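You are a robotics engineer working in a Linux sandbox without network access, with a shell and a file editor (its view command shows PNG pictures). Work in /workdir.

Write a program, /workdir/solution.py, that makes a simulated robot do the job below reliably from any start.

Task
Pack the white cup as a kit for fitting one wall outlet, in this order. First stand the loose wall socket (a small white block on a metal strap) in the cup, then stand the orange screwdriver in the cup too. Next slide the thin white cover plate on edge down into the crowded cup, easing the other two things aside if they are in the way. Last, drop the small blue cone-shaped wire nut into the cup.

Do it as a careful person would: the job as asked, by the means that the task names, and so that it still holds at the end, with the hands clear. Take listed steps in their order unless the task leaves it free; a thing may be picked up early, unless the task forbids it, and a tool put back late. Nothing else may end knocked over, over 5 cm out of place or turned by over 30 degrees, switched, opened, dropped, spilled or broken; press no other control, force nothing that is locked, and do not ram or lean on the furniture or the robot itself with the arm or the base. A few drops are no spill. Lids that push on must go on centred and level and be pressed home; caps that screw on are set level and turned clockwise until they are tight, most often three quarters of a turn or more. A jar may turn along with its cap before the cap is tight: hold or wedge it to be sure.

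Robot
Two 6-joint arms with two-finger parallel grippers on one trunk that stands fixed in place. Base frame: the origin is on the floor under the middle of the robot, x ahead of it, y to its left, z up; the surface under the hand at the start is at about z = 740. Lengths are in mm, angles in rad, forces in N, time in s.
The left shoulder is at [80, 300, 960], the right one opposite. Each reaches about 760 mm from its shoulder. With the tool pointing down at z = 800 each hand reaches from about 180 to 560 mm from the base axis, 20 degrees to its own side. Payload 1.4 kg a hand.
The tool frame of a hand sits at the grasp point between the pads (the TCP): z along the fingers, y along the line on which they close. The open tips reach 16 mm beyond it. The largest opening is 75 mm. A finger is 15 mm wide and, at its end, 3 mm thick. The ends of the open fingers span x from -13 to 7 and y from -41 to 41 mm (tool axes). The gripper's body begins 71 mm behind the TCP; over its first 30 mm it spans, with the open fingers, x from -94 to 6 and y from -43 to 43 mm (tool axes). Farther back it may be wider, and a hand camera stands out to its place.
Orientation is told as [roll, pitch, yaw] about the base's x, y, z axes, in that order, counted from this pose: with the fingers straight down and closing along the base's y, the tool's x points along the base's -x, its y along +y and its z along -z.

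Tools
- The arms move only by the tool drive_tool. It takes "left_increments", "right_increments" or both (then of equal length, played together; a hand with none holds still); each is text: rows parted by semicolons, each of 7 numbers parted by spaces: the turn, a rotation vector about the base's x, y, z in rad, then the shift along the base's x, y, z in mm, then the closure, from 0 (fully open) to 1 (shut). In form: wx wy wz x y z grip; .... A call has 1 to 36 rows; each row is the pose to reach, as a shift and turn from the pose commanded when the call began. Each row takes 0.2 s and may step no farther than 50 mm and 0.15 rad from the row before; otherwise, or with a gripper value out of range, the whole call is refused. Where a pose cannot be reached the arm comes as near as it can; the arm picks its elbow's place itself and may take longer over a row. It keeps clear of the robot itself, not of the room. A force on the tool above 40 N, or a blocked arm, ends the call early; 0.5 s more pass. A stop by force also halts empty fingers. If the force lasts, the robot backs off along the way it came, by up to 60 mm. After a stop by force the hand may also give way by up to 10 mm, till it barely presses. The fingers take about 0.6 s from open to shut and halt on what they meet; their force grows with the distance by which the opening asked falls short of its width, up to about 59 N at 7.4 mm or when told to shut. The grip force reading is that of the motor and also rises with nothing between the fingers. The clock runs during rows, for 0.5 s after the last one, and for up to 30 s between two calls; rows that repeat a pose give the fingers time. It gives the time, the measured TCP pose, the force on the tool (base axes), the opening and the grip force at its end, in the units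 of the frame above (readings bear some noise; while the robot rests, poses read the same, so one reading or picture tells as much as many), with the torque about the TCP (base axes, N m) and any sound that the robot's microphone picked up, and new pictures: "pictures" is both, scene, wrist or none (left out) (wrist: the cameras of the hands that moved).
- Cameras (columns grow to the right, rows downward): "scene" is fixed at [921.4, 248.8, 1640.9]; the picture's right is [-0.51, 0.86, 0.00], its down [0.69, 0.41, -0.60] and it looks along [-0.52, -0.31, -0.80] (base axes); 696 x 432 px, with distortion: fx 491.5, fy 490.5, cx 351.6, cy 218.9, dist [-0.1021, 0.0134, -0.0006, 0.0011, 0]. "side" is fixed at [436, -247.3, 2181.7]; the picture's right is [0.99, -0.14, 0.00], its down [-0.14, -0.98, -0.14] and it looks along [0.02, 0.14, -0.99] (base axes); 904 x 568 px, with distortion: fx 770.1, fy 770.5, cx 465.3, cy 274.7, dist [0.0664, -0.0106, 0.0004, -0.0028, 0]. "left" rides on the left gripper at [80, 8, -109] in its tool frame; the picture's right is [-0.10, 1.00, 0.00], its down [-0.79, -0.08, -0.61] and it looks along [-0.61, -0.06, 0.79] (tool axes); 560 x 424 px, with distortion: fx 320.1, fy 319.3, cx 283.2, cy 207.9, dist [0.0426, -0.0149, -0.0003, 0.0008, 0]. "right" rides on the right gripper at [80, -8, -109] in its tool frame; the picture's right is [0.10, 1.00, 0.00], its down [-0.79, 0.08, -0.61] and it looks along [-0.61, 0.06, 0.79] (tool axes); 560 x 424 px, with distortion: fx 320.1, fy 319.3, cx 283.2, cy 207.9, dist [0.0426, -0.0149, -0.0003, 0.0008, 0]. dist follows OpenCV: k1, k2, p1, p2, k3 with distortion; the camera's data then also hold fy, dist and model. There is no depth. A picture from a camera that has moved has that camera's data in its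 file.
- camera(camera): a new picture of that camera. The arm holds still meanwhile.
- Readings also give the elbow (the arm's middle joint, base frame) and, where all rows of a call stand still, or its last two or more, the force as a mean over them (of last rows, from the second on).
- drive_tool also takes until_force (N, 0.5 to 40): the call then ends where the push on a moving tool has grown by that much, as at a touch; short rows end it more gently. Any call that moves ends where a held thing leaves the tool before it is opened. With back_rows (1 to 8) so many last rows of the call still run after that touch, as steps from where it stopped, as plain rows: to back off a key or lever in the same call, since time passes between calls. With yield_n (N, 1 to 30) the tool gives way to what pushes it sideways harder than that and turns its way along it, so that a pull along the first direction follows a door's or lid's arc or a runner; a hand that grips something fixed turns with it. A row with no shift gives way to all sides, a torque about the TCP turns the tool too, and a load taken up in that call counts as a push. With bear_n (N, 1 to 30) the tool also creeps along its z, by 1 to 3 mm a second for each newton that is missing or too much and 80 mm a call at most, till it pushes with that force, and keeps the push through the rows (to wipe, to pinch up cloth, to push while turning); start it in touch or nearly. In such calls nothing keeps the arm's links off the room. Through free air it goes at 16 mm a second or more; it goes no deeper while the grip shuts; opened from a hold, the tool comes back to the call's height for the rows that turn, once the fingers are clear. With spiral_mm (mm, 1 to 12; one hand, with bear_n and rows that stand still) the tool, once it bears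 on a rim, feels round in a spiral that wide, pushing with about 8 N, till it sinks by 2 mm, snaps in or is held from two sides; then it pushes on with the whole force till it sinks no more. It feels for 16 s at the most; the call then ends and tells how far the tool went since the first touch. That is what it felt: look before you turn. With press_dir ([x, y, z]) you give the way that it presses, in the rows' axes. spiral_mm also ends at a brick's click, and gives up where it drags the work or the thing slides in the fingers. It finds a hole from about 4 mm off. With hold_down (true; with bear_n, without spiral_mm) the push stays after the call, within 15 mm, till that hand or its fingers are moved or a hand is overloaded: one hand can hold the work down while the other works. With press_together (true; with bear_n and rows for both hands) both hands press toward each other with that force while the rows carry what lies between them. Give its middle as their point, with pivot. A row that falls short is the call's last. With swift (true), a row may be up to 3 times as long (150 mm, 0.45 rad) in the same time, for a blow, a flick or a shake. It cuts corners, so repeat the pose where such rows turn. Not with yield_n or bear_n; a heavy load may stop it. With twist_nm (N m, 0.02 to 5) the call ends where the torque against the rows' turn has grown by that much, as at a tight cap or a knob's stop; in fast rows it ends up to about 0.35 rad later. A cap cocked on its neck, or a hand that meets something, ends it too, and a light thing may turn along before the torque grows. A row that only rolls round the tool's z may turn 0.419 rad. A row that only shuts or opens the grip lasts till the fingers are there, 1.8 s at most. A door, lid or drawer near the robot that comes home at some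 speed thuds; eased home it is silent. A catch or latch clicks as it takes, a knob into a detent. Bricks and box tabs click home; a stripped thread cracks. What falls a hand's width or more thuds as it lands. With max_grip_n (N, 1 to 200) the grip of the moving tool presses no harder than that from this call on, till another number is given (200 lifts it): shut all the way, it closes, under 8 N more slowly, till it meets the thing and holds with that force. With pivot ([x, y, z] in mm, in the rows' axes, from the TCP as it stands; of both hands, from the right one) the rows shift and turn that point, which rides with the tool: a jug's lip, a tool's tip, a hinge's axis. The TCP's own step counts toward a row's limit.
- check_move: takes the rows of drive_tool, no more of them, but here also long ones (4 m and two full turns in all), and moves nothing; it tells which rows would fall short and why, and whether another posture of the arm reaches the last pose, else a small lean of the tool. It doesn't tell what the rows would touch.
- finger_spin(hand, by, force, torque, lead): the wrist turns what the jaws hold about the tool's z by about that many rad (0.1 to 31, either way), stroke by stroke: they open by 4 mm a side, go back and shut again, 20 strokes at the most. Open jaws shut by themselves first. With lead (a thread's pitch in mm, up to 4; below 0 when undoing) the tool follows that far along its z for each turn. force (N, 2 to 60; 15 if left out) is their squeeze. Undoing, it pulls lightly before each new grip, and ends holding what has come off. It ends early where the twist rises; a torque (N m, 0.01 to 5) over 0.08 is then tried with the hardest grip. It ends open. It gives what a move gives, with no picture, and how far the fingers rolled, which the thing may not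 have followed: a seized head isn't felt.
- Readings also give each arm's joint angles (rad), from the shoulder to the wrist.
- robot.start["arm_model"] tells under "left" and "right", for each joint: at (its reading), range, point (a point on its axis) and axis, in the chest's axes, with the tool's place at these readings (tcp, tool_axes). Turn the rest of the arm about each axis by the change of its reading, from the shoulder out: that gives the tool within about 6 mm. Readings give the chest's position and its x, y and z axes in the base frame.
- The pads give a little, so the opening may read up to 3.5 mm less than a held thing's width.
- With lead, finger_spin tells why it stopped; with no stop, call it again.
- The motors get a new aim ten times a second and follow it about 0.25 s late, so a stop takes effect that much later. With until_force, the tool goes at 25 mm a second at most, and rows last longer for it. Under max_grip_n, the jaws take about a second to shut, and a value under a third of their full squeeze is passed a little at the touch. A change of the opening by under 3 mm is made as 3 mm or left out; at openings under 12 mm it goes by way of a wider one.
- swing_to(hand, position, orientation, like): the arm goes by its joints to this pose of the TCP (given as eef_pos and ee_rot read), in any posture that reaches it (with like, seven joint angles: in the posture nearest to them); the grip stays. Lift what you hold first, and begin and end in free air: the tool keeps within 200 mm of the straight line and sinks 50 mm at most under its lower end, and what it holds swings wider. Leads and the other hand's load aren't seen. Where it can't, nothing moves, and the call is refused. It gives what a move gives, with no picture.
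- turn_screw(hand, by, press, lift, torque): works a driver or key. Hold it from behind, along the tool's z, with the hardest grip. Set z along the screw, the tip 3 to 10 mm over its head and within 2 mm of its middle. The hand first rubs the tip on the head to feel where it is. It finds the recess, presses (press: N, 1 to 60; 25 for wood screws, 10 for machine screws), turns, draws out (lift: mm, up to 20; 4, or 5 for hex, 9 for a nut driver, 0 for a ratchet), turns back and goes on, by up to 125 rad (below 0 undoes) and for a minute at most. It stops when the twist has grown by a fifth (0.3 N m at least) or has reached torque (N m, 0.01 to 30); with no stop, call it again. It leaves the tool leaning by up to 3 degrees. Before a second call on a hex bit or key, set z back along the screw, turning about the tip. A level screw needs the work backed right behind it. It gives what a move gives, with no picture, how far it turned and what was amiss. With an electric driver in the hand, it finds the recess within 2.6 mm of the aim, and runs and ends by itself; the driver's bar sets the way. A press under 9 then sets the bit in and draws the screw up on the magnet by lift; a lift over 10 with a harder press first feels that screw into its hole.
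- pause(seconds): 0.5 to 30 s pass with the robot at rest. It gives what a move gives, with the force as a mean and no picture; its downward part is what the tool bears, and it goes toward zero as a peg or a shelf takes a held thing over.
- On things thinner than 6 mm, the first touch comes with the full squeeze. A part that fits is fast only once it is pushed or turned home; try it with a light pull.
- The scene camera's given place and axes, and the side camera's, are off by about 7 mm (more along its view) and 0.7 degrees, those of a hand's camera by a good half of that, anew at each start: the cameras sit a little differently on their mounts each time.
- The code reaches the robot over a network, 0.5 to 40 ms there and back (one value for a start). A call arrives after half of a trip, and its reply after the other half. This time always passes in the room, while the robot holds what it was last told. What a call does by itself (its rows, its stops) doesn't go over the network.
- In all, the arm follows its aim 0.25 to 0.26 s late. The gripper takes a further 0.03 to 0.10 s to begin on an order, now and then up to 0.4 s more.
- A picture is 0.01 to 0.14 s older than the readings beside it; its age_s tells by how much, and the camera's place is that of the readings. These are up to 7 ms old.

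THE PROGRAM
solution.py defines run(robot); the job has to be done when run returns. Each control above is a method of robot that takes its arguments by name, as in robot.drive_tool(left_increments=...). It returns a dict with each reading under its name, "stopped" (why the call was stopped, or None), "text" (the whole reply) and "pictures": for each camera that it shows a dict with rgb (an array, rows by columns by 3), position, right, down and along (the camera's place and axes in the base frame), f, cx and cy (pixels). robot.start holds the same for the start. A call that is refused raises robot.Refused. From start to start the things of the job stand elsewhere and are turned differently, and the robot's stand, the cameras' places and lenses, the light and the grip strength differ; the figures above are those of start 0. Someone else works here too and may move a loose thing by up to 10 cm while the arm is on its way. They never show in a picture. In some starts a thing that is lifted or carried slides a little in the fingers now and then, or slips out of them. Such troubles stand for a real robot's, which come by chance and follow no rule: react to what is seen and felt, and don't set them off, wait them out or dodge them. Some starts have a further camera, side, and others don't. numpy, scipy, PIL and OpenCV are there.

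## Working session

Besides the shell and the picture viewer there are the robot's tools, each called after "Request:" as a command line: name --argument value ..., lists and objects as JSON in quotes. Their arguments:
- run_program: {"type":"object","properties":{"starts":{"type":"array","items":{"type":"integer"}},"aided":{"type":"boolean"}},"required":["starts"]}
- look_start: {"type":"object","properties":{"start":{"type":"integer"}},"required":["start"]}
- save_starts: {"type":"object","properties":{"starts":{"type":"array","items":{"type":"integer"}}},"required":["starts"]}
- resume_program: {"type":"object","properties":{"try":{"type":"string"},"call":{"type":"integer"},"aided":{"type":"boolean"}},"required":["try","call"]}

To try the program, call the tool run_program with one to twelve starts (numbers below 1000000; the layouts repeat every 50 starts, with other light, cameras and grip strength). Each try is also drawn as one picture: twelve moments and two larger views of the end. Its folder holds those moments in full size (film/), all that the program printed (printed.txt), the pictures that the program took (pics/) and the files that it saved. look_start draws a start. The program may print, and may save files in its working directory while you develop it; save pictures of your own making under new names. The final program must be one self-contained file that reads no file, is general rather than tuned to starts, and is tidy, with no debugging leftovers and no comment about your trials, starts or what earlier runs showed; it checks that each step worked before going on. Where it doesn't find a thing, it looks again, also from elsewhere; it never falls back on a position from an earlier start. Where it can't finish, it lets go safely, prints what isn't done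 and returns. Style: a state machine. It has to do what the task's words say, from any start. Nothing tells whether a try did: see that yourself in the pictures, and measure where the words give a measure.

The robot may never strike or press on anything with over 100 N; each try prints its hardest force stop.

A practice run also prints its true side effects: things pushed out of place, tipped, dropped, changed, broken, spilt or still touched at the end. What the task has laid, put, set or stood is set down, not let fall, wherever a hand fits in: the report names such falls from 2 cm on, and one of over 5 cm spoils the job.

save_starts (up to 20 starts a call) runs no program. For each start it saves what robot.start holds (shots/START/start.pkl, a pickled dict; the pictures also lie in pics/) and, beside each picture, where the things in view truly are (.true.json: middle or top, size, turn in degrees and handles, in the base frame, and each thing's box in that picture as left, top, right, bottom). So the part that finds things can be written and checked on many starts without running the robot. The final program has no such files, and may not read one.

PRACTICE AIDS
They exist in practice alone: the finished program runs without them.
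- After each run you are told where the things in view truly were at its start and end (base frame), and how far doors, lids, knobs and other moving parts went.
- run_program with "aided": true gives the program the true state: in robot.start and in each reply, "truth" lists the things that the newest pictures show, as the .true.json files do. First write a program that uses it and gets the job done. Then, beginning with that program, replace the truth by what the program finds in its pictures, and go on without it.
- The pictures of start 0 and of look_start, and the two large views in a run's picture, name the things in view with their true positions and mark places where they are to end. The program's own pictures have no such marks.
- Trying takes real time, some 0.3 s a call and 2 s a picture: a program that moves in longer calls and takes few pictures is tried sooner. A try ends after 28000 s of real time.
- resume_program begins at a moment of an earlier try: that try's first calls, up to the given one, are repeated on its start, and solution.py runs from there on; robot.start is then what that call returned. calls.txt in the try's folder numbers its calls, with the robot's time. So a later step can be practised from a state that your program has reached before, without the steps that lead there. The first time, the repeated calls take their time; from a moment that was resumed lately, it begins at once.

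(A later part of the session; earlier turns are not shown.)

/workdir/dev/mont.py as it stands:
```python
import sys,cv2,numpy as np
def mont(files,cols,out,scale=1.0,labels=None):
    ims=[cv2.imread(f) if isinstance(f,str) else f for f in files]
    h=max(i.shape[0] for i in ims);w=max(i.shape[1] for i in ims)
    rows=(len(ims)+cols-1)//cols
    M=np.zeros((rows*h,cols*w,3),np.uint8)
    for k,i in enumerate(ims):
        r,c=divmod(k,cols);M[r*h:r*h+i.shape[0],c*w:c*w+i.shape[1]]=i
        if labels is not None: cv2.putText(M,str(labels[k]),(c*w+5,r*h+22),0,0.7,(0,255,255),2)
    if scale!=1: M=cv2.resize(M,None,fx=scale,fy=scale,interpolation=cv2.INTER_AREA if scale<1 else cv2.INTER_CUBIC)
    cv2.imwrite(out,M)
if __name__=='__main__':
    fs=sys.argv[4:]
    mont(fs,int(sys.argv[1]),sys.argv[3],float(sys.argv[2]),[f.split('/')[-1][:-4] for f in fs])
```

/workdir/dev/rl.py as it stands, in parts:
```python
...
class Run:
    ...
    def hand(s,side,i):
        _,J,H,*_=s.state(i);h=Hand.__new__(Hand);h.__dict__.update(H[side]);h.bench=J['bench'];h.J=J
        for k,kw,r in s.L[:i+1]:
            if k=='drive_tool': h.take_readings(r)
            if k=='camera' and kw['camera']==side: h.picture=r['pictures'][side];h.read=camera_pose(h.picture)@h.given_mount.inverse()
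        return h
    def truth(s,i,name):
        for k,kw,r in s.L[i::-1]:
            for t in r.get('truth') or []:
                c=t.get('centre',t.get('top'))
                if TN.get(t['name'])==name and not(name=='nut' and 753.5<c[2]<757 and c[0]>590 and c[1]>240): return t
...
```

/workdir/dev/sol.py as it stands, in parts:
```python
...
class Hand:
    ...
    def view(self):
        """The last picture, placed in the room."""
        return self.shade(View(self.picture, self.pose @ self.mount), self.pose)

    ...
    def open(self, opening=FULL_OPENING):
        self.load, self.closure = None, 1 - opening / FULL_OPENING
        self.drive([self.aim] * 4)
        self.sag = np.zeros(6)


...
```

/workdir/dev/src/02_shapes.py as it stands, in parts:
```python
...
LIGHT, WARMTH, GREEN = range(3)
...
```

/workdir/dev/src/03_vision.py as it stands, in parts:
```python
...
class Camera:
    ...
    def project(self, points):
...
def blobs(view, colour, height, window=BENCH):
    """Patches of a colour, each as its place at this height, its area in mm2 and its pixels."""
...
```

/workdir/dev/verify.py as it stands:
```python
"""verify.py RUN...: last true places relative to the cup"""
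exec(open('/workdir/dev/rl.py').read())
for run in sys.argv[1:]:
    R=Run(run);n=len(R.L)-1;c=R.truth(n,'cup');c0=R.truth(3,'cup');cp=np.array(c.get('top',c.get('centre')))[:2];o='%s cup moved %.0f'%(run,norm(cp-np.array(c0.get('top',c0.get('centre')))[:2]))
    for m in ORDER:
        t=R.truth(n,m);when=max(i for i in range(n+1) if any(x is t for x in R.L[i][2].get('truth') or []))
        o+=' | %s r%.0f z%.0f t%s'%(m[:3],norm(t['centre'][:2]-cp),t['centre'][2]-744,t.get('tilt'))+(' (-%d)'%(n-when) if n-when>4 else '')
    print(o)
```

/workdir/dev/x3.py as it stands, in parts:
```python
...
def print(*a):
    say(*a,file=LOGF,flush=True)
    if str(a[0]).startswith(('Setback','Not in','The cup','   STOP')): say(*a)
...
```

Request:
run_program --starts '[1001,1004,1007,1010,1013,1016,1019,1022,1025,1028,1034,1037]' --aided true

```text
start 1001: the program ran to its end; ended at 337 s after 199 calls; force stops 0; side effects: none; picture: runs/035_start1001/film.png
truly, at the start (base frame, mm): unfitted wall receptacle middle [572.0, 374.0, 752.0], turned -114.0 degrees; wash cup top [617.0, 90.0, 744.0], turned 139.0 degrees; cross screwdriver middle [479.0, -243.0, 755.0], turned -73.0 degrees; outlet cover plate middle [398.0, 94.0, 743.0], turned -116.0 degrees; wire nut middle [375.0, 205.0, 752.0], turned 46.0 degrees; pendulum lock middle [589.0, -390.0, 787.0], turned to -0.0 degrees (shut 0.0, open 44.0); laser level switch middle [624.0, -389.0, 841.0], turned to -0.0 degrees (shut 0.0, open 44.0); laser level middle [630.0, -400.0, 787.0], turned -75.0 degrees; flagging tape middle [510.0, -60.0, 755.0], turned -90.0 degrees; stud finder middle [470.0, -580.0, 756.0], turned 70.0 degrees; stud finder switch middle [455.0, -620.0, 778.0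], turned to -0.0 degrees (shut 0.0, open 44.0); electrical box middle [630.0, -580.0, 775.0], turned -40.0 degrees; nine-volt battery middle [700.0, 550.0, 748.0], turned -77.0 degrees
truly, at the end (base frame, mm): unfitted wall receptacle middle [646.0, 81.0, 796.0], turned -109.0 degrees; wash cup top [625.0, 89.0, 744.0], turned 140.0 degrees; cross screwdriver middle [638.0, 99.0, 833.0], turned -111.0 degrees; outlet cover plate middle [617.0, 92.0, 801.0], turned 66.0 degrees; pendulum lock middle [589.0, -390.0, 787.0], turned to -0.0 degrees (shut 0.0, open 44.0); laser level switch middle [624.0, -389.0, 841.0], turned to -0.0 degrees (shut 0.0, open 44.0); stud finder middle [470.0, -580.0, 756.0], turned 70.0 degrees; stud finder switch middle [455.0, -620.0, 778.0], turned to -0.0 degrees (shut 0.0, open 44.0); laser level middle [630.0, -400.0, 787.0], turned -75.0 degrees; flagging tape middle [510.0, -60.0, 755.0], turned -90.0 degrees
truly, parts that move: pendulum lock turns from 0 (shut) to 44 (open) degrees: -0 at the start, -0 to -0 on the way, -0 at the end; laser level switch turns from 0 (shut) to 44 (open) degrees: -0 at the start, -0 to -0 on the way, -0 at the end; stud finder switch turns from 0 (shut) to 44 (open) degrees: -0 at the start, -0 to -0 on the way, -0 at the end; voltage pen switch turns from 0 (shut) to 44 (open) degrees: -0 at the start, -0 to -0 on the way, -0 at the end; print button slides from 0 (shut) to 3 (open) mm: -0 at the start, -0 to -0 on the way, -0 at the end; label dial turns from 0 (shut) to 120 (open) degrees: 0 at the start, 0 to 0 on the way, 0 at the end
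The cup is packed.

start 1004: the program ran to its end; ended at 357 s after 190 calls; force stops 0; side effects: none; picture: runs/035_start1004/film.png
truly, at the start (base frame, mm): unfitted wall receptacle middle [424.0, 350.0, 752.0], turned -94.0 degrees; wash cup top [448.0, 171.0, 744.0], turned -66.0 degrees; cross screwdriver middle [348.0, -294.0, 755.0], turned 24.0 degrees; outlet cover plate middle [289.0, 11.0, 743.0], turned 172.0 degrees; wire nut middle [398.0, 301.0, 752.0], turned 50.0 degrees; brush cup middle [448.0, 171.0, 795.0], turned -66.0 degrees; laser level switch middle [524.0, -439.0, 841.0], turned to -0.0 degrees (shut 0.0, open 44.0); pendulum lock middle [489.0, -440.0, 787.0], turned to -0.0 degrees (shut 0.0, open 44.0); laser level middle [530.0, -450.0, 787.0], turned -75.0 degrees; wire nut middle [604.0, 324.0, 755.0], turned -97.0 degrees; wire nut middle [632.0, 292.0, 755.0], turned -87.0 degrees; wire nut middle [604.0, 419.0, 755.0], turned -180.0 degrees; flagging tape middle [410.0, -58.0, 755.0], turned -90.0 degrees; wire nut middle [632.0, 388.0, 755.0], turned -175.0 degrees; wire nut middle [632.0, 419.0, 755.0], turned -88.0 degrees; wire nut middle [660.0, 261.0, 755.0], turned -171.0 degrees
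truly, at the end (base frame, mm): unfitted wall receptacle middle [478.0, 159.0, 796.0], turned -114.0 degrees; wash cup top [458.0, 168.0, 744.0], turned -72.0 degrees; cross screwdriver middle [461.0, 150.0, 833.0], turned 72.0 degrees; outlet cover plate middle [446.0, 171.0, 801.0], turned 77.0 degrees; wire nut middle [482.0, 185.0, 757.0], turned 147.0 degrees; laser level switch middle [524.0, -439.0, 841.0], turned to -0.0 degrees (shut 0.0, open 44.0); pendulum lock middle [489.0, -440.0, 787.0], turned to -0.0 degrees (shut 0.0, open 44.0); laser level middle [530.0, -450.0, 787.0], turned -75.0 degrees; brush cup middle [458.0, 168.0, 795.0], turned -72.0 degrees; stud finder middle [370.0, -630.0, 756.0], turned 70.0 degrees; stud finder switch middle [355.0, -670.0, 778.0], turned to -0.0 degrees (shut 0.0, open 44.0); wire nut middle [604.0, 324.0, 755.0], turned -97.0 degrees; wire nut middle [604.0, 419.0, 755.0], turned -180.0 degrees; flagging tape middle [410.0, -58.0, 755.0], turned -90.0 degrees; nine-volt battery middle [600.0, 500.0, 748.0], turned -77.0 degrees; wire nut middle [632.0, 388.0, 755.0], turned -175.0 degrees
truly, parts that move: laser level switch turns from 0 (shut) to 44 (open) degrees: -0 at the start, -0 to -0 on the way, -0 at the end; pendulum lock turns from 0 (shut) to 44 (open) degrees: -0 at the start, -0 to -0 on the way, -0 at the end; voltage pen switch turns from 0 (shut) to 44 (open) degrees: -0 at the start, -0 to -0 on the way, -0 at the end; battery cover turns from 0 (shut) to 110 (open) degrees: -0 at the start, -0 to -0 on the way, -0 at the end; stud finder switch turns from 0 (shut) to 44 (open) degrees: -0 at the start, -0 to -0 on the way, -0 at the end
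   STOP 115 stopped in row 5 (left hand): the held thing left the tool; the commanded pose is now the measured one
Setback: the plate slipped out of the left hand
The cup is packed.

start 1007: the program ran to its end; ended at 297 s after 166 calls; force stops 0; side effects: none; picture: runs/035_start1007/film.png
truly, at the start (base frame, mm): unfitted wall receptacle middle [435.0, 319.0, 752.0], turned 30.0 degrees; wash cup top [645.0, 90.0, 744.0], turned -157.0 degrees; cross screwdriver middle [481.0, -330.0, 755.0], turned 91.0 degrees; outlet cover plate middle [482.0, 47.0, 743.0], turned -14.0 degrees; wire nut middle [322.0, 178.0, 752.0], turned -52.0 degrees; pendulum lock middle [539.0, -390.0, 787.0], turned to -0.0 degrees (shut 0.0, open 44.0); laser level switch middle [574.0, -389.0, 841.0], turned to -0.0 degrees (shut 0.0, open 44.0); flagging tape middle [490.0, -140.0, 755.0], turned -90.0 degrees; laser level middle [580.0, -400.0, 787.0], turned -75.0 degrees; wire nut middle [654.0, 374.0, 755.0], turned -97.0 degrees; stud finder middle [420.0, -580.0, 756.0], turned 70.0 degrees; wire nut middle [682.0, 342.0, 755.0], turned -87.0 degrees; stud finder switch middle [405.0, -620.0, 778.0], turned to -0.0 degrees (shut 0.0, open 44.0); wire nut middle [654.0, 469.0, 755.0], turned -180.0 degrees; wire nut middle [710.0, 311.0, 755.0], turned -171.0 degrees; brush cup middle [645.0, 90.0, 795.0], turned -157.0 degrees
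truly, at the end (base frame, mm): unfitted wall receptacle middle [667.0, 73.0, 795.0], turned -114.0 degrees; wash cup top [648.0, 83.0, 744.0], turned -152.0 degrees; cross screwdriver middle [660.0, 94.0, 833.0], turned -110.0 degrees; outlet cover plate middle [635.0, 87.0, 801.0], turned -111.0 degrees; wire nut middle [641.0, 57.0, 780.0], turned 147.0 degrees; laser level switch middle [574.0, -389.0, 841.0], turned to -0.0 degrees (shut 0.0, open 44.0); pendulum lock middle [539.0, -390.0, 787.0], turned to -0.0 degrees (shut 0.0, open 44.0); stud finder middle [420.0, -580.0, 756.0], turned 70.0 degrees; laser level middle [580.0, -400.0, 787.0], turned -75.0 degrees; stud finder switch middle [405.0, -620.0, 778.0], turned to -0.0 degrees (shut 0.0, open 44.0); flagging tape middle [490.0, -140.0, 755.0], turned -90.0 degrees; electrical box middle [580.0, -580.0, 775.0], turned -40.0 degrees; wire nut middle [654.0, 374.0, 755.0], turned -97.0 degrees; wire nut middle [654.0, 469.0, 755.0], turned -180.0 degrees
truly, parts that move: pendulum lock turns from 0 (shut) to 44 (open) degrees: -0 at the start, -0 to -0 on the way, -0 at the end; laser level switch turns from 0 (shut) to 44 (open) degrees: -0 at the start, -0 to -0 on the way, -0 at the end; stud finder switch turns from 0 (shut) to 44 (open) degrees: -0 at the start, -0 to -0 on the way, -0 at the end; voltage pen switch turns from 0 (shut) to 44 (open) degrees: -0 at the start, -0 to -0 on the way, -0 at the end; print button slides from 0 (shut) to 3 (open) mm: -0 at the start, -0 to -0 on the way, -0 at the end; label dial turns from 0 (shut) to 120 (open) degrees: 0 at the start, 0 to 0 on the way, 0 at the end
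The cup is packed.

start 1010: the program ran to its end; ended at 319 s after 174 calls; force stops 0; side effects: none; picture: runs/035_start1010/film.png
truly, at the start (base frame, mm): unfitted wall receptacle middle [490.0, 397.0, 752.0], turned -1.0 degrees; wash cup top [578.0, 115.0, 744.0], turned 142.0 degrees; cross screwdriver middle [396.0, -301.0, 755.0], turned 30.0 degrees; outlet cover plate middle [390.0, 41.0, 743.0], turned 79.0 degrees; wire nut middle [541.0, 232.0, 752.0], turned -101.0 degrees; laser level switch middle [574.0, -389.0, 841.0], turned to -0.0 degrees (shut 0.0, open 44.0); laser level middle [580.0, -400.0, 787.0], turned -75.0 degrees; flagging tape middle [460.0, -101.0, 755.0], turned -90.0 degrees; brush cup middle [578.0, 115.0, 795.0], turned 142.0 degrees; wire nut middle [654.0, 374.0, 755.0], turned -97.0 degrees; stud finder middle [420.0, -580.0, 756.0], turned 70.0 degrees; wire nut middle [682.0, 342.0, 755.0], turned -87.0 degrees; wire nut middle [654.0, 469.0, 755.0], turned -180.0 degrees; stud finder switch middle [405.0, -620.0, 778.0], turned to -0.0 degrees (shut 0.0, open 44.0); wire nut middle [710.0, 311.0, 755.0], turned -171.0 degrees; wire nut middle [682.0, 438.0, 755.0], turned -175.0 degrees
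truly, at the end (base frame, mm): unfitted wall receptacle middle [609.0, 111.0, 795.0], turned 68.0 degrees; cross screwdriver middle [592.0, 97.0, 833.0], turned 70.0 degrees; outlet cover plate middle [578.0, 118.0, 801.0], turned 73.0 degrees; wire nut middle [567.0, 117.0, 750.0], turned -112.0 degrees; laser level switch middle [574.0, -389.0, 841.0], turned to -0.0 degrees (shut 0.0, open 44.0); pendulum lock middle [539.0, -390.0, 787.0], turned to -0.0 degrees (shut 0.0, open 44.0); stud finder middle [420.0, -580.0, 756.0], turned 70.0 degrees; laser level middle [580.0, -400.0, 787.0], turned -75.0 degrees; stud finder switch middle [405.0, -620.0, 778.0], turned to -0.0 degrees (shut 0.0, open 44.0); flagging tape middle [460.0, -101.0, 755.0], turned -90.0 degrees; electrical box middle [580.0, -580.0, 775.0], turned -40.0 degrees; wire nut middle [654.0, 374.0, 755.0], turned -97.0 degrees; brush cup middle [588.0, 114.0, 795.0], turned 137.0 degrees; wire nut middle [654.0, 469.0, 755.0], turned -180.0 degrees
truly, parts that move: laser level switch turns from 0 (shut) to 44 (open) degrees: -0 at the start, -0 to -0 on the way, -0 at the end; stud finder switch turns from 0 (shut) to 44 (open) degrees: -0 at the start, -0 to -0 on the way, -0 at the end; pendulum lock turns from 0 (shut) to 44 (open) degrees: -0 at the start, -0 to -0 on the way, -0 at the end; voltage pen switch turns from 0 (shut) to 44 (open) degrees: -0 at the start, -0 to -0 on the way, -0 at the end; print button slides from 0 (shut) to 3 (open) mm: -0 at the start, -0 to -0 on the way, -0 at the end; label dial turns from 0 (shut) to 120 (open) degrees: 0 at the start, 0 to 0 on the way, 0 at the end
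The cup is packed.

start 1013: the program ran to its end; ended at 339 s after 182 calls; force stops 0; side effects: none; picture: runs/035_start1013/film.png
truly, at the start (base frame, mm): unfitted wall receptacle middle [391.0, 567.0, 752.0], turned 35.0 degrees; wash cup top [476.0, 349.0, 744.0], turned 10.0 degrees; cross screwdriver middle [321.0, -116.0, 755.0], turned 82.0 degrees; outlet cover plate middle [331.0, 221.0, 743.0], turned -38.0 degrees; wire nut middle [441.0, 256.0, 752.0], turned -122.0 degrees; pendulum lock middle [489.0, -340.0, 787.0], turned to -0.0 degrees (shut 0.0, open 44.0); laser level switch middle [524.0, -339.0, 841.0], turned to -0.0 degrees (shut 0.0, open 44.0); laser level middle [530.0, -350.0, 787.0], turned -75.0 degrees; stud finder middle [370.0, -530.0, 756.0], turned 70.0 degrees; electrical box middle [530.0, -530.0, 775.0], turned -40.0 degrees; stud finder switch middle [355.0, -570.0, 778.0], turned to -0.0 degrees (shut 0.0, open 44.0); flagging tape middle [410.0, 67.0, 755.0], turned -90.0 degrees; brush cup middle [476.0, 349.0, 795.0], turned 10.0 degrees; nine-volt battery middle [600.0, 600.0, 748.0], turned -77.0 degrees; water jug middle [805.0, -159.0, 869.0], turned -60.0 degrees; water jug cap middle [800.0, -150.0, 993.0], turned -60.0 degrees
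truly, at the end (base frame, mm): unfitted wall receptacle middle [507.0, 351.0, 796.0], turned -80.0 degrees; wash cup top [485.0, 348.0, 744.0], turned 16.0 degrees; cross screwdriver middle [493.0, 364.0, 834.0], turned -82.0 degrees; outlet cover plate middle [478.0, 347.0, 801.0], turned -82.0 degrees; laser level switch middle [524.0, -339.0, 841.0], turned to -0.0 degrees (shut 0.0, open 44.0); pendulum lock middle [489.0, -340.0, 787.0], turned to -0.0 degrees (shut 0.0, open 44.0); brush cup middle [485.0, 348.0, 795.0], turned 16.0 degrees; stud finder middle [370.0, -530.0, 756.0], turned 70.0 degrees; stud finder switch middle [355.0, -570.0, 778.0], turned to -0.0 degrees (shut 0.0, open 44.0); laser level middle [530.0, -350.0, 787.0], turned -75.0 degrees; electrical box middle [530.0, -530.0, 775.0], turned -40.0 degrees; wire nut middle [604.0, 424.0, 755.0], turned -97.0 degrees; flagging tape middle [410.0, 67.0, 755.0], turned -90.0 degrees; wire nut middle [632.0, 392.0, 755.0], turned -87.0 degrees; wire nut middle [604.0, 519.0, 755.0], turned -180.0 degrees; wire nut middle [632.0, 488.0, 755.0], turned -175.0 degrees
truly, parts that move: pendulum lock turns from 0 (shut) to 44 (open) degrees: -0 at the start, -0 to -0 on the way, -0 at the end; laser level switch turns from 0 (shut) to 44 (open) degrees: -0 at the start, -0 to -0 on the way, -0 at the end; stud finder switch turns from 0 (shut) to 44 (open) degrees: -0 at the start, -0 to -0 on the way, -0 at the end; battery cover turns from 0 (shut) to 110 (open) degrees: -0 at the start, -0 to -0 on the way, -0 at the end; voltage pen switch turns from 0 (shut) to 44 (open) degrees: -0 at the start, -0 to -0 on the way, -0 at the end
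The cup is packed.

start 1016: the program ran to its end; ended at 311 s after 176 calls; force stops 0; side effects: none; picture: runs/035_start1016/film.png
truly, at the start (base frame, mm): unfitted wall receptacle middle [424.0, 437.0, 752.0], turned -28.0 degrees; wash cup top [602.0, 354.0, 744.0], turned -77.0 degrees; cross screwdriver middle [507.0, -173.0, 755.0], turned -83.0 degrees; outlet cover plate middle [451.0, 280.0, 743.0], turned -10.0 degrees; wire nut middle [502.0, 403.0, 752.0], turned -130.0 degrees; pendulum lock middle [589.0, -340.0, 787.0], turned to -0.0 degrees (shut 0.0, open 44.0); laser level switch middle [624.0, -339.0, 841.0], turned to -0.0 degrees (shut 0.0, open 44.0); laser level middle [630.0, -350.0, 787.0], turned -75.0 degrees; stud finder middle [470.0, -530.0, 756.0], turned 70.0 degrees; stud finder switch middle [455.0, -570.0, 778.0], turned to -0.0 degrees (shut 0.0, open 44.0); electrical box middle [630.0, -530.0, 775.0], turned -40.0 degrees; flagging tape middle [510.0, 57.0, 755.0], turned -90.0 degrees
truly, at the end (base frame, mm): unfitted wall receptacle middle [632.0, 359.0, 795.0], turned -85.0 degrees; cross screwdriver middle [621.0, 343.0, 833.0], turned 99.0 degrees; outlet cover plate middle [597.0, 355.0, 801.0], turned -81.0 degrees; stud finder middle [470.0, -530.0, 756.0], turned 70.0 degrees; stud finder switch middle [455.0, -570.0, 778.0], turned to -0.0 degrees (shut 0.0, open 44.0); pendulum lock middle [589.0, -340.0, 787.0], turned to -0.0 degrees (shut 0.0, open 44.0); laser level switch middle [624.0, -339.0, 841.0], turned to -0.0 degrees (shut 0.0, open 44.0); brush cup middle [610.0, 357.0, 795.0], turned -73.0 degrees; laser level middle [630.0, -350.0, 787.0], turned -75.0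 degrees; electrical box middle [630.0, -530.0, 775.0], turned -40.0 degrees
truly, parts that move: pendulum lock turns from 0 (shut) to 44 (open) degrees: -0 at the start, -0 to -0 on the way, -0 at the end; laser level switch turns from 0 (shut) to 44 (open) degrees: -0 at the start, -0 to -0 on the way, -0 at the end; stud finder switch turns from 0 (shut) to 44 (open) degrees: -0 at the start, -0 to -0 on the way, -0 at the end; voltage pen switch turns from 0 (shut) to 44 (open) degrees: -0 at the start, -0 to -0 on the way, -0 at the end
The cup is packed.

start 1019: the program ran to its end; ended at 363 s after 215 calls; force stops 0; side effects: none; picture: runs/035_start1019/film.png
truly, at the start (base frame, mm): unfitted wall receptacle middle [472.0, 331.0, 752.0], turned 167.0 degrees; wash cup top [670.0, 54.0, 744.0], turned -70.0 degrees; cross screwdriver middle [392.0, -251.0, 755.0], turned -92.0 degrees; outlet cover plate middle [486.0, -61.0, 743.0], turned -101.0 degrees; wire nut middle [534.0, 35.0, 752.0], turned 47.0 degrees; flagging tape middle [560.0, -190.0, 755.0], turned -90.0 degrees; laser level switch middle [624.0, -439.0, 841.0], turned to -0.0 degrees (shut 0.0, open 44.0); laser level middle [630.0, -450.0, 787.0], turned -75.0 degrees; wire nut middle [704.0, 324.0, 755.0], turned -97.0 degrees; wire nut middle [704.0, 419.0, 755.0], turned -180.0 degrees; wire nut middle [732.0, 292.0, 755.0], turned -87.0 degrees; stud finder middle [470.0, -630.0, 756.0], turned 70.0 degrees; wire nut middle [732.0, 388.0, 755.0], turned -175.0 degrees; brush cup middle [670.0, 54.0, 795.0], turned -70.0 degrees; wire nut middle [732.0, 419.0, 755.0], turned -88.0 degrees; wire nut middle [760.0, 261.0, 755.0], turned -171.0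 degrees
truly, at the end (base frame, mm): unfitted wall receptacle middle [692.0, 41.0, 795.0], turned 65.0 degrees; wash cup top [673.0, 51.0, 744.0], turned -68.0 degrees; cross screwdriver middle [690.0, 60.0, 833.0], turned -116.0 degrees; outlet cover plate middle [666.0, 54.0, 801.0], turned 69.0 degrees; pendulum lock middle [589.0, -440.0, 787.0], turned to -0.0 degrees (shut 0.0, open 44.0); laser level switch middle [624.0, -439.0, 841.0], turned to -0.0 degrees (shut 0.0, open 44.0); flagging tape middle [560.0, -190.0, 755.0], turned -90.0 degrees; stud finder middle [470.0, -630.0, 756.0], turned 70.0 degrees; laser level middle [630.0, -450.0, 787.0], turned -75.0 degrees; stud finder switch middle [455.0, -670.0, 778.0], turned to -0.0 degrees (shut 0.0, open 44.0)
truly, parts that move: laser level switch turns from 0 (shut) to 44 (open) degrees: -0 at the start, -0 to -0 on the way, -0 at the end; stud finder switch turns from 0 (shut) to 44 (open) degrees: -0 at the start, -0 to -0 on the way, -0 at the end; voltage pen switch turns from 0 (shut) to 44 (open) degrees: -0 at the start, -0 to -0 on the way, -0 at the end; label dial turns from 0 (shut) to 120 (open) degrees: 0 at the start, 0 to 0 on the way, 0 at the end; print button slides from 0 (shut) to 3 (open) mm: -0 at the start, -0 to -0 on the way, -0 at the end; pendulum lock turns from 0 (shut) to 44 (open) degrees: -0 at the start, -0 to -0 on the way, -0 at the end
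   STOP 23 stopped in row 7 (left hand): the held thing left the tool; the commanded pose is now the measured one
Setback: the socket slipped out of the left hand
The cup is packed.

start 1022: the program ran to its end; ended at 537 s after 221 calls; force stops 0; side effects: none; picture: runs/035_start1022/film.png
truly, at the start (base frame, mm): unfitted wall receptacle middle [363.0, 234.0, 752.0], turned -97.0 degrees; wash cup top [530.0, 104.0, 744.0], turned -5.0 degrees; cross screwdriver middle [399.0, -299.0, 755.0], turned 137.0 degrees; outlet cover plate middle [420.0, 133.0, 743.0], turned -2.0 degrees; wire nut middle [545.0, 185.0, 752.0], turned -107.0 degrees; laser level switch middle [574.0, -389.0, 841.0], turned to -0.0 degrees (shut 0.0, open 44.0); laser level middle [580.0, -400.0, 787.0], turned -75.0 degrees; flagging tape middle [460.0, -94.0, 755.0], turned -90.0 degrees; brush cup middle [530.0, 104.0, 795.0], turned -5.0 degrees; wire nut middle [654.0, 374.0, 755.0], turned -97.0 degrees; stud finder middle [420.0, -580.0, 756.0], turned 70.0 degrees; wire nut middle [682.0, 342.0, 755.0], turned -87.0 degrees; stud finder switch middle [405.0, -620.0, 778.0], turned to -0.0 degrees (shut 0.0, open 44.0); wire nut middle [654.0, 469.0, 755.0], turned -180.0 degrees; wire nut middle [710.0, 311.0, 755.0], turned -171.0 degrees; wire nut middle [682.0, 438.0, 755.0], turned -175.0 degrees
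truly, at the end (base frame, mm): unfitted wall receptacle middle [561.0, 94.0, 795.0], turned -113.0 degrees; wash cup top [542.0, 101.0, 744.0], turned -3.0 degrees; cross screwdriver middle [543.0, 84.0, 833.0], turned 67.0 degrees; outlet cover plate middle [531.0, 105.0, 801.0], turned -108.0 degrees; wire nut middle [545.0, 185.0, 752.0], turned -107.0 degrees; laser level switch middle [574.0, -389.0, 841.0], turned to -0.0 degrees (shut 0.0, open 44.0); pendulum lock middle [539.0, -390.0, 787.0], turned to -0.0 degrees (shut 0.0, open 44.0); stud finder middle [420.0, -580.0, 756.0], turned 70.0 degrees; laser level middle [580.0, -400.0, 787.0], turned -75.0 degrees; stud finder switch middle [405.0, -620.0, 778.0], turned to -0.0 degrees (shut 0.0, open 44.0); flagging tape middle [460.0, -94.0, 755.0], turned -90.0 degrees; brush cup middle [542.0, 101.0, 795.0], turned -3.0 degrees; electrical box middle [580.0, -580.0, 775.0], turned -40.0 degrees; wire nut middle [654.0, 374.0, 755.0], turned -97.0 degrees; wire nut middle [654.0, 469.0, 755.0], turned -180.0 degrees
truly, parts that move: laser level switch turns from 0 (shut) to 44 (open) degrees: -0 at the start, -0 to -0 on the way, -0 at the end; stud finder switch turns from 0 (shut) to 44 (open) degrees: -0 at the start, -0 to -0 on the way, -0 at the end; pendulum lock turns from 0 (shut) to 44 (open) degrees: -0 at the start, -0 to -0 on the way, -0 at the end; voltage pen switch turns from 0 (shut) to 44 (open) degrees: -0 at the start, -0 to -0 on the way, -0 at the end; print button slides from 0 (shut) to 3 (open) mm: -0 at the start, -0 to -0 on the way, -0 at the end; label dial turns from 0 (shut) to 120 (open) degrees: 0 at the start, 0 to 0 on the way, 0 at the end
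Setback: the nut is not where it was
Setback: the nut is not where it was
Setback: the nut is not where it was
Setback: the nut is not where it was
Setback: the nut is not where it was
Setback: the nut is not where it was
Setback: the nut is not where it was
Setback: the nut is not where it was
Setback: the nut is not where it was
Setback: the nut is not where it was
Setback: the nut is not where it was
Setback: the nut is not where it was
Setback: the nut is not where it was
Setback: the nut is not where it was
Setback: the nut is not where it was
Setback: the nut is not where it was
Setback: the nut is not where it was
Setback: the nut is not where it was
Setback: the nut is not where it was
Not in the cup: nut

start 1025: the program ran to its end; ended at 348 s after 194 calls; force stops 0; side effects: none; picture: runs/035_start1025/film.png
truly, at the start (base frame, mm): unfitted wall receptacle middle [377.0, 227.0, 752.0], turned -40.0 degrees; wash cup top [528.0, 103.0, 744.0], turned 119.0 degrees; cross screwdriver middle [372.0, -338.0, 755.0], turned -136.0 degrees; outlet cover plate middle [344.0, -67.0, 743.0], turned -11.0 degrees; wire nut middle [435.0, 47.0, 752.0], turned 87.0 degrees; pendulum lock middle [539.0, -390.0, 787.0], turned to -0.0 degrees (shut 0.0, open 44.0); laser level switch middle [574.0, -389.0, 841.0], turned to -0.0 degrees (shut 0.0, open 44.0); laser level middle [580.0, -400.0, 787.0], turned -75.0 degrees; brush cup middle [528.0, 103.0, 795.0], turned 119.0 degrees; flagging tape middle [460.0, -90.0, 755.0], turned -90.0 degrees; wire nut middle [654.0, 374.0, 755.0], turned -97.0 degrees; stud finder middle [420.0, -580.0, 756.0], turned 70.0 degrees; wire nut middle [682.0, 342.0, 755.0], turned -87.0 degrees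; stud finder switch middle [405.0, -620.0, 778.0], turned to -0.0 degrees (shut 0.0, open 44.0); wire nut middle [654.0, 469.0, 755.0], turned -180.0 degrees; wire nut middle [710.0, 311.0, 755.0], turned -171.0 degrees
truly, at the end (base frame, mm): unfitted wall receptacle middle [554.0, 92.0, 796.0], turned -113.0 degrees; cross screwdriver middle [548.0, 110.0, 833.0], turned -111.0 degrees; outlet cover plate middle [523.0, 105.0, 801.0], turned 67.0 degrees; wire nut middle [524.0, 76.0, 792.0], turned 115.0 degrees; laser level switch middle [574.0, -389.0, 841.0], turned to -0.0 degrees (shut 0.0, open 44.0); pendulum lock middle [539.0, -390.0, 787.0], turned to -0.0 degrees (shut 0.0, open 44.0); stud finder middle [420.0, -580.0, 756.0], turned 70.0 degrees; laser level middle [580.0, -400.0, 787.0], turned -75.0 degrees; stud finder switch middle [405.0, -620.0, 778.0], turned to -0.0 degrees (shut 0.0, open 44.0); flagging tape middle [460.0, -90.0, 755.0], turned -90.0 degrees; brush cup middle [534.0, 100.0, 795.0], turned 122.0 degrees; electrical box middle [580.0, -580.0, 775.0], turned -40.0 degrees; wire nut middle [654.0, 374.0, 755.0], turned -97.0 degrees; wire nut middle [654.0, 469.0, 755.0], turned -180.0 degrees
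truly, parts that move: pendulum lock turns from 0 (shut) to 44 (open) degrees: -0 at the start, -0 to -0 on the way, -0 at the end; laser level switch turns from 0 (shut) to 44 (open) degrees: -0 at the start, -0 to -0 on the way, -0 at the end; stud finder switch turns from 0 (shut) to 44 (open) degrees: -0 at the start, -0 to -0 on the way, -0 at the end; voltage pen switch turns from 0 (shut) to 44 (open) degrees: -0 at the start, -0 to -0 on the way, -0 at the end; print button slides from 0 (shut) to 3 (open) mm: -0 at the start, -0 to -0 on the way, -0 at the end; label dial turns from 0 (shut) to 120 (open) degrees: 0 at the start, 0 to 0 on the way, 0 at the end
The cup is packed.

start 1028: the program ran to its end; ended at 316 s after 176 calls; force stops 0; side effects: none; picture: runs/035_start1028/film.png
truly, at the start (base frame, mm): unfitted wall receptacle middle [423.0, 373.0, 752.0], turned -72.0 degrees; wash cup top [541.0, 165.0, 744.0], turned 78.0 degrees; cross screwdriver middle [423.0, -229.0, 755.0], turned -110.0 degrees; outlet cover plate middle [405.0, 220.0, 743.0], turned -10.0 degrees; wire nut middle [328.0, 322.0, 752.0], turned -89.0 degrees; laser level switch middle [574.0, -389.0, 841.0], turned to -0.0 degrees (shut 0.0, open 44.0); brush cup middle [541.0, 165.0, 795.0], turned 78.0 degrees; laser level middle [580.0, -400.0, 787.0], turned -75.0 degrees; wire nut middle [654.0, 374.0, 755.0], turned -97.0 degrees; stud finder middle [420.0, -580.0, 756.0], turned 70.0 degrees; wire nut middle [682.0, 342.0, 755.0], turned -87.0 degrees; flagging tape middle [460.0, 12.0, 755.0], turned -90.0 degrees; stud finder switch middle [405.0, -620.0, 778.0], turned to -0.0 degrees (shut 0.0, open 44.0); wire nut middle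 [654.0, 469.0, 755.0], turned -180.0 degrees; wire nut middle [710.0, 311.0, 755.0], turned -171.0 degrees; wire nut middle [682.0, 438.0, 755.0], turned -175.0 degrees
truly, at the end (base frame, mm): unfitted wall receptacle middle [567.0, 156.0, 796.0], turned -108.0 degrees; wash cup top [546.0, 163.0, 744.0], turned 84.0 degrees; cross screwdriver middle [559.0, 176.0, 832.0], turned -106.0 degrees; outlet cover plate middle [538.0, 164.0, 801.0], turned -104.0 degrees; laser level switch middle [574.0, -389.0, 841.0], turned to -0.0 degrees (shut 0.0, open 44.0); pendulum lock middle [539.0, -390.0, 787.0], turned to -0.0 degrees (shut 0.0, open 44.0); stud finder middle [420.0, -580.0, 756.0], turned 70.0 degrees; laser level middle [580.0, -400.0, 787.0], turned -75.0 degrees; stud finder switch middle [405.0, -620.0, 778.0], turned to -0.0 degrees (shut 0.0, open 44.0); brush cup middle [546.0, 163.0, 795.0], turned 84.0 degrees; electrical box middle [580.0, -580.0, 775.0], turned -40.0 degrees; wire nut middle [654.0, 374.0, 755.0], turned -97.0 degrees; wire nut middle [654.0, 469.0, 755.0], turned -180.0 degrees
truly, parts that move: laser level switch turns from 0 (shut) to 44 (open) degrees: -0 at the start, -0 to -0 on the way, -0 at the end; stud finder switch turns from 0 (shut) to 44 (open) degrees: -0 at the start, -0 to -0 on the way, -0 at the end; pendulum lock turns from 0 (shut) to 44 (open) degrees: -0 at the start, -0 to -0 on the way, -0 at the end; voltage pen switch turns from 0 (shut) to 44 (open) degrees: -0 at the start, -0 to -0 on the way, -0 at the end
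The cup is packed.

start 1034: the program ran to its end; ended at 306 s after 165 calls; force stops 0; side effects: none; picture: runs/035_start1034/film.png
truly, at the start (base frame, mm): unfitted wall receptacle middle [520.0, 511.0, 752.0], turned -112.0 degrees; wash cup top [537.0, 219.0, 744.0], turned -179.0 degrees; cross screwdriver middle [348.0, -230.0, 755.0], turned 89.0 degrees; outlet cover plate middle [342.0, 150.0, 743.0], turned 16.0 degrees; wire nut middle [415.0, 295.0, 752.0], turned 144.0 degrees; pendulum lock middle [539.0, -340.0, 787.0], turned to -0.0 degrees (shut 0.0, open 44.0); laser level switch middle [574.0, -339.0, 841.0], turned to -0.0 degrees (shut 0.0, open 44.0); laser level middle [580.0, -350.0, 787.0], turned -75.0 degrees; stud finder middle [420.0, -530.0, 756.0], turned 70.0 degrees; electrical box middle [580.0, -530.0, 775.0], turned -40.0 degrees; flagging tape middle [460.0, 31.0, 755.0], turned -90.0 degrees; nine-volt battery middle [650.0, 600.0, 748.0], turned -77.0 degrees
truly, at the end (base frame, mm): unfitted wall receptacle middle [565.0, 215.0, 796.0], turned -98.0 degrees; wash cup top [544.0, 218.0, 744.0], turned -178.0 degrees; cross screwdriver middle [557.0, 232.0, 833.0], turned -101.0 degrees; outlet cover plate middle [537.0, 219.0, 801.0], turned -101.0 degrees; wire nut middle [529.0, 239.0, 750.0], turned 135.0 degrees; laser level switch middle [574.0, -339.0, 841.0], turned to -0.0 degrees (shut 0.0, open 44.0); stud finder middle [420.0, -530.0, 756.0], turned 70.0 degrees; pendulum lock middle [539.0, -340.0, 787.0], turned to -0.0 degrees (shut 0.0, open 44.0); stud finder switch middle [405.0, -570.0, 778.0], turned to -0.0 degrees (shut 0.0, open 44.0); laser level middle [580.0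, -350.0, 787.0], turned -75.0 degrees; brush cup middle [544.0, 218.0, 795.0], turned -178.0 degrees; electrical box middle [580.0, -530.0, 775.0], turned -40.0 degrees; wire nut middle [654.0, 424.0, 755.0], turned -97.0 degrees; flagging tape middle [460.0, 31.0, 755.0], turned -90.0 degrees
truly, parts that move: pendulum lock turns from 0 (shut) to 44 (open) degrees: -0 at the start, -0 to -0 on the way, -0 at the end; laser level switch turns from 0 (shut) to 44 (open) degrees: -0 at the start, -0 to -0 on the way, -0 at the end; voltage pen switch turns from 0 (shut) to 44 (open) degrees: -0 at the start, -0 to -0 on the way, -0 at the end; battery cover turns from 0 (shut) to 110 (open) degrees: -0 at the start, -0 to -0 on the way, -0 at the end; stud finder switch turns from 0 (shut) to 44 (open) degrees: -0 at the start, -0 to -0 on the way, -0 at the end
The cup is packed.

start 1037: the program ran to its end; ended at 563 s after 303 calls; force stops 0; side effects: none; picture: runs/035_start1037/film.png
truly, at the start (base frame, mm): unfitted wall receptacle middle [410.0, 219.0, 752.0], turned 93.0 degrees; wash cup top [509.0, 117.0, 744.0], turned -87.0 degrees; cross screwdriver middle [486.0, -282.0, 755.0], turned 8.0 degrees; outlet cover plate middle [332.0, -20.0, 743.0], turned 96.0 degrees; wire nut middle [354.0, 155.0, 752.0], turned -62.0 degrees; laser level switch middle [524.0, -389.0, 841.0], turned to -0.0 degrees (shut 0.0, open 44.0); laser level middle [530.0, -400.0, 787.0], turned -75.0 degrees; flagging tape middle [483.0, -140.0, 755.0], turned -90.0 degrees; brush cup middle [509.0, 117.0, 795.0], turned -87.0 degrees; wire nut middle [604.0, 374.0, 755.0], turned -97.0 degrees; wire nut middle [632.0, 342.0, 755.0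], turned -87.0 degrees; wire nut middle [660.0, 311.0, 755.0], turned -171.0 degrees; wire nut middle [604.0, 469.0, 755.0], turned -180.0 degrees; wire nut middle [632.0, 438.0, 755.0], turned -175.0 degrees; stud finder middle [370.0, -580.0, 756.0], turned 70.0 degrees; parts tray middle [660.0, 390.0, 754.0], turned -90.0 degrees
truly, at the end (base frame, mm): unfitted wall receptacle middle [531.0, 103.0, 795.0], turned 64.0 degrees; wash cup top [512.0, 112.0, 744.0], turned -84.0 degrees; cross screwdriver middle [529.0, 123.0, 832.0], turned -115.0 degrees; outlet cover plate middle [506.0, 115.0, 801.0], turned -113.0 degrees; laser level switch middle [524.0, -389.0, 841.0], turned to -0.0 degrees (shut 0.0, open 44.0); pendulum lock middle [489.0, -390.0, 787.0], turned to -0.0 degrees (shut 0.0, open 44.0); laser level middle [530.0, -400.0, 787.0], turned -75.0 degrees; stud finder middle [370.0, -580.0, 756.0], turned 70.0 degrees; stud finder switch middle [355.0, -620.0, 778.0], turned to -0.0 degrees (shut 0.0, open 44.0); flagging tape middle [483.0, -140.0, 755.0], turned -90.0 degrees; brush cup middle [512.0, 112.0, 795.0], turned -84.0 degrees; wire nut middle [604.0, 374.0, 755.0], turned -97.0 degrees; electrical box middle [530.0, -580.0, 775.0], turned -40.0 degrees; wire nut middle [604.0, 469.0, 755.0], turned -180.0 degrees; wire nut middle [632.0, 342.0, 755.0], turned -87.0 degrees; wire nut middle [632.0, 438.0, 755.0], turned -175.0 degrees
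truly, parts that move: laser level switch turns from 0 (shut) to 44 (open) degrees: -0 at the start, -0 to -0 on the way, -0 at the end; stud finder switch turns from 0 (shut) to 44 (open) degrees: -0 at the start, -0 to -0 on the way, -0 at the end; pendulum lock turns from 0 (shut) to 44 (open) degrees: -0 at the start, -0 to -0 on the way, -0 at the end; voltage pen switch turns from 0 (shut) to 44 (open) degrees: -0 at the start, -0 to -0 on the way, -0 at the end; print button slides from 0 (shut) to 3 (open) mm: -0 at the start, -0 to -0 on the way, -0 at the end; label dial turns from 0 (shut) to 120 (open) degrees: 0 at the start, 0 to 0 on the way, 0 at the end
Setback: the socket is not where it was
Setback: the socket is not where it was
Setback: the socket is not where it was
Setback: the socket is not where it was
Setback: the socket is not where it was
Setback: the socket is not where it was
Setback: the socket is not where it was
Setback: the socket is not where it was
Setback: the socket is not where it was
Setback: the socket is not where it was
Setback: the socket is not where it was
Setback: the socket is not where it was
Setback: the socket is not where it was
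Setback: the socket is not where it was
The cup is packed.
```

```bash
cd /workdir; python3 dev/verify.py $(ls runs | grep ^035) | cut -c5-; grep -n -B12 -A14 -m1 "Setback" runs/035_start1022/trace.txt | grep -v "see cup" | sed -e 's/  */ /g' | cut -c1-140; grep -n -B12 -A14 -m1 "Setback" runs/035_start1037/trace.txt | grep -v "see cup\|see nut\|see plate"| sed -e 's/  */ /g' | cut -c1-140; grep -c MISS runs/035*/trace.txt | tr '\n' ' '
```

```text
start1001 cup moved 8 | soc r22 z52 t87 | scr r16 z89 t81 | pla r9 z57 t93 | nut r23 z6 t101
start1004 cup moved 10 | soc r22 z52 t87 | scr r18 z89 t90 | pla r12 z57 t97 | nut r29 z13 t162
start1007 cup moved 8 | soc r21 z51 t86 | scr r16 z89 t85 | pla r14 z57 t96 | nut r27 z36 t29
start1010 cup moved 10 | soc r21 z51 t86 | scr r17 z89 t90 | pla r11 z57 t98 | nut r21 z6 t101
start1013 cup moved 9 | soc r22 z52 t87 | scr r18 z90 t85 | pla r7 z57 t92 | nut r23 z7 t91
start1016 cup moved 9 | soc r22 z51 t86 | scr r18 z89 t87 | pla r13 z57 t96 | nut r24 z6 t101
start1019 cup moved 4 | soc r21 z51 t86 | scr r19 z89 t95 | pla r8 z57 t91 | nut r18 z12 t0
start1022 cup moved 12 | soc r20 z51 t85 | scr r17 z89 t89 | pla r12 z57 t98 | nut r84 z8 t0
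start1025 cup moved 7 | soc r22 z52 t86 | scr r17 z89 t80 | pla r12 z57 t97 | nut r26 z48 t58
start1028 cup moved 5 | soc r22 z52 t86 | scr r18 z88 t100 | pla r8 z57 t92 | nut r25 z12 t0
start1034 cup moved 7 | soc r21 z52 t86 | scr r19 z89 t97 | pla r7 z57 t92 | nut r26 z6 t101
start1037 cup moved 6 | soc r21 z51 t86 | scr r20 z88 t99 | pla r7 z57 t92 | nut r29 z30 t97
80- #120 h3 foot [1 0 6] mid [-1 0 63] cup err [-3.6 2. ] | pla [-10 0 64] t93 | scr [ 8 -15 89] t89 h[ 8 -43 138] b-90 | soc [20 1 51] t85
81- #121 down foot [2 1 7] mid [-1 1 64] cup err [-3.6 2. ] | pla [-10 0 64] t93 | scr [ 8 -15 89] t89 h[ 8 -43 138] b-90 | soc [20 1 51] t8
82-124 236s inspect plate
85- #126 inspect 0.53/0.12 mid [-14. -2. 57.] lean [-6. 2.] cup err [ 1.7 -0.1] | pla [-12 -1 57] t98 | scr [ 8 -15 89] t89 h[ 8 -43 138] b-
86-126 239s locate nut
87- #128 see nut 0.78/1.00 pre [0.5 3.7 0. ] err [0.1 0.3]
88-128 241s choose nut
89- #128 choose 1.25 ('left', array([-7., 0., 11.]), 65) None
90-128 241s approach nut
91- #130 MISS nut 140 ['-0.24 nut']
92:Setback: the nut is not where it was
93-130 249s recover nut
94-131 254s locate nut
95- #133 see nut 0.77/1.00 pre [0.3 0.6 0. ] err [0.2 0.5]
96-133 258s choose nut
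97- #133 choose 1.25 ('left', array([-7., 0., 11.]), 65) None
98-133 258s approach nut
99- #135 MISS nut 140 ['-0.15 nut', '-0.78 nut on its side']
100-Setback: the nut is not where it was
101-135 264s recover nut
102-136 270s locate nut
103- #138 see nut 0.78/1.00 pre [0.4 0.1 0. ] err [0.3 0.5]
104-138 274s choose nut
105- #138 choose 1.25 ('left', array([-7., 0., 11.]), 65) None
106-138 274s approach nut
3- 4 7s find_cup socket
6- 8 21s locate socket
7- #11 see socket 0.86/1.00 pre [ 5.2 6.9 -2.4] err [-1.6 -2.8]
9- 11 28s choose socket
10- #11 choose 0.87 ('left', array([8., 0., 8.]), 120) [406.8 250. 752.3]
11- 11 28s approach socket
12- #13 see socket 0.67/1.00 pre [ 2.5 3.9 -0.2] err [-1.5 1.3]
13- 13 34s grasp socket
14- #16 MISS socket 20 ['0.46 socket', '0.39 socket']
15:Setback: the socket is not where it was
16- 17 40s recover socket
17- 18 42s locate socket
18- #20 see socket 0.86/1.00 pre [ 3.9 -0.4 -4.4] err [-0.9 1.1]
20- 20 46s choose socket
21- #20 choose 0.87 ('left', array([8., 0., 8.]), 120) [406.8 250. 752.3]
22- 20 46s approach socket
23- #22 see socket 0.66/1.00 pre [ 2.9 0.3 -0.9] err [-0.7 1.7]
24- 22 50s grasp socket
25- #24 MISS socket 20 ['0.47 socket', '0.40 socket']
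26-Setback: the socket is not where it was
27- 25 55s recover socket
28- 26 58s locate socket
29- #28 see socket 0.86/1.00 pre [ 2. 0.1 -3.7] err [-0.6 1.5]
runs/035_start1001/trace.txt:0 runs/035_start1004/trace.txt:0 runs/035_start1007/trace.txt:2 runs/035_start1010/trace.txt:0 runs/035_start1013/trace.txt:0 runs/035_start1016/trace.txt:0 runs/035_start1019/trace.txt:0 runs/035_start1022/trace.txt:19 runs/035_start1025/trace.txt:2 runs/035_start1028/trace.txt:0 runs/035_start1034/trace.txt:0 runs/035_start1037/trace.txt:14 
```

```bash
cd /workdir; python3 - <<'E'
exec(open('/workdir/dev/rl.py').read())
ims=[]
for run,calls,name in (('035_start1022',(128,130),'nut'),('035_start1037',(13,16),'socket')):
    R=Run(run)
    for i in calls:
        h=R.hand('left',i);v=h.view();im=h.picture['rgb'][...,::-1].copy()
        im[v.clear<.5]=(im[v.clear<.5]*.6+[60,0,60]).astype(np.uint8)
        p=v.project(np.array(R.truth(i,name)['centre'],float));cv2.circle(im,tuple(p.astype(int).tolist()),40,(0,255,0),1);ims.append(im)
cv2.imwrite('dev/m1.png',np.vstack([np.hstack(ims[:2]),np.hstack(ims[2:])]))
E
```

```text
(no output)
```

View /workdir/dev/m1.png

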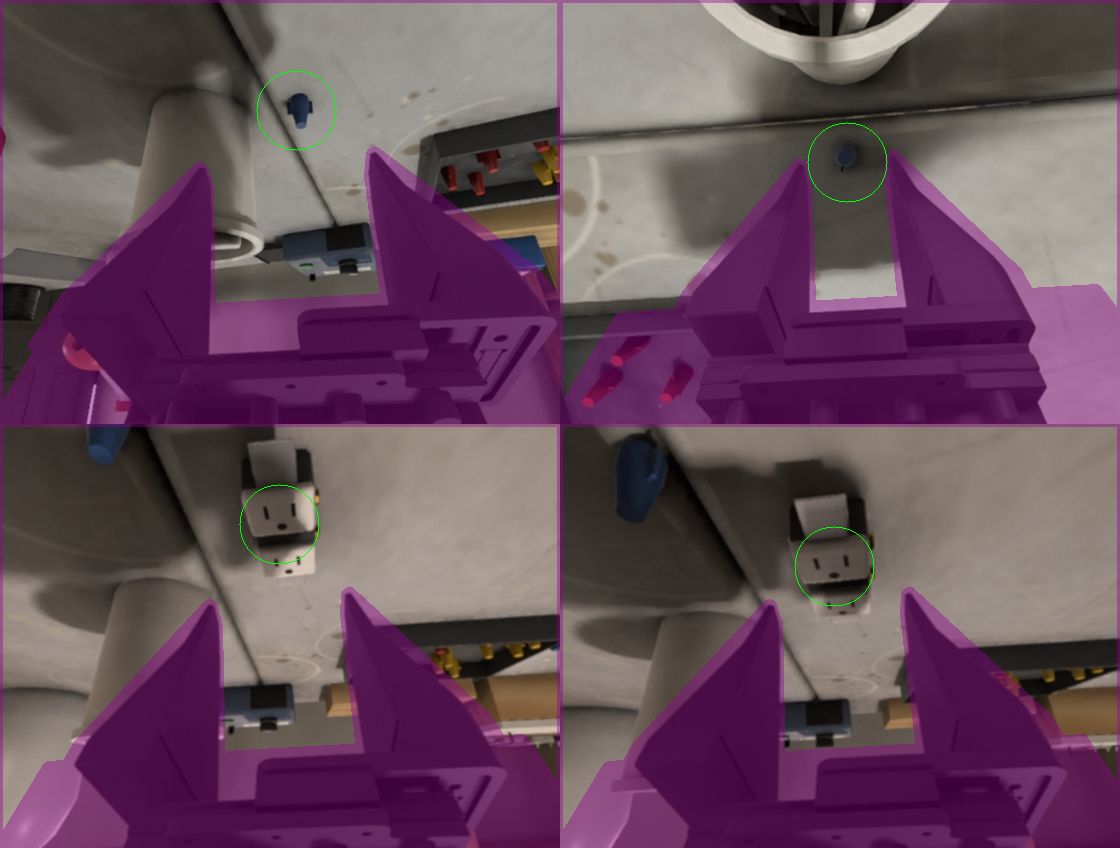

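```bash
cd /workdir; python3 - <<'E'
exec(open('/workdir/dev/rl.py').read())
R=Run('035_start1022');i=130;h=R.hand('left',i);v=h.view();p=v.project(np.array(R.truth(i,'nut')['centre'],float)).astype(int)
np.set_printoptions(precision=2,linewidth=220)
print(h.picture['rgb'][p[1]-8,p[0]-14:p[0]+14:3].tolist())
print((v.planes[p[1]-22:p[1]+10:3,p[0]-16:p[0]+16:2,WARMTH]*100).round().astype(int))
print((v.planes[p[1]-22:p[1]+10:6,p[0]-16:p[0]+16:2,GREEN]*100).round().astype(int))
print([(b[0].round(),round(b[1])) for b in blobs(v,'blue',751)])
E
```

```text
[[53, 51, 50], [49, 50, 58], [30, 36, 47], [25, 33, 46], [26, 34, 48], [27, 34, 45], [30, 33, 38], [36, 36, 39], [30, 28, 26], [35, 32, 30]]
[[  1   0  -1  -1   0   0   0  -2  -4  -3   0   0   1   2   1   1]
 [  0  -2  -2  -2  -2  -3  -4 -10 -18 -13  -4   0   2   1   2   2]
 [ -1  -1  -2  -6 -13 -16 -17 -18 -19 -14  -8  -3   1   2   3   4]
 [ -1  -3  -8 -18 -24 -26 -26 -27 -24 -19 -15 -11  -5   3   4   3]
 [ -2  -6 -16 -25 -33 -41 -46 -46 -41 -30 -21 -16  -9   0   3   3]
 [ -2  -8 -19 -30 -45 -54 -55 -56 -52 -43 -31 -19 -12  -1   4   3]
 [ -2  -7 -19 -32 -45 -48 -50 -51 -51 -47 -34 -22 -14  -1   5   5]
 [ -1  -3 -12 -25 -38 -49 -53 -53 -49 -38 -25 -17  -8   2   5   5]
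 [  0  -1  -4 -12 -22 -33 -39 -37 -27 -19 -12  -6   0   3   4   5]
 [  0   0  -1  -3  -9 -19 -19 -11  -8  -5  -2   0   2   3   3   5]
 [  0   0  -1  -2  -7 -15  -8  -1   0  -1   0   1   1   1   3   3]]
[[ 0  0 -1  0  0  0  0 -1 -1 -1  0  1  1  1  1  1]
 [ 0  1  0 -2 -3 -3 -3 -4 -4 -4 -2 -1 -1  0  1  1]
 [ 0 -1 -3 -5 -5 -4 -4 -4 -5 -5 -4 -3 -2  0  1  1]
 [ 0 -1 -4 -5 -6 -6 -4 -5 -5 -6 -5 -5 -3  0  0  1]
 [ 1  1  0 -1 -3 -4 -5 -4 -4 -3 -3 -2 -2  0  1  2]
 [ 0  0  1  1 -1 -3 -1 -1  0  1  0  0  0  1  1  1]]
[(array([547., 182., 751.]), 79)]
```

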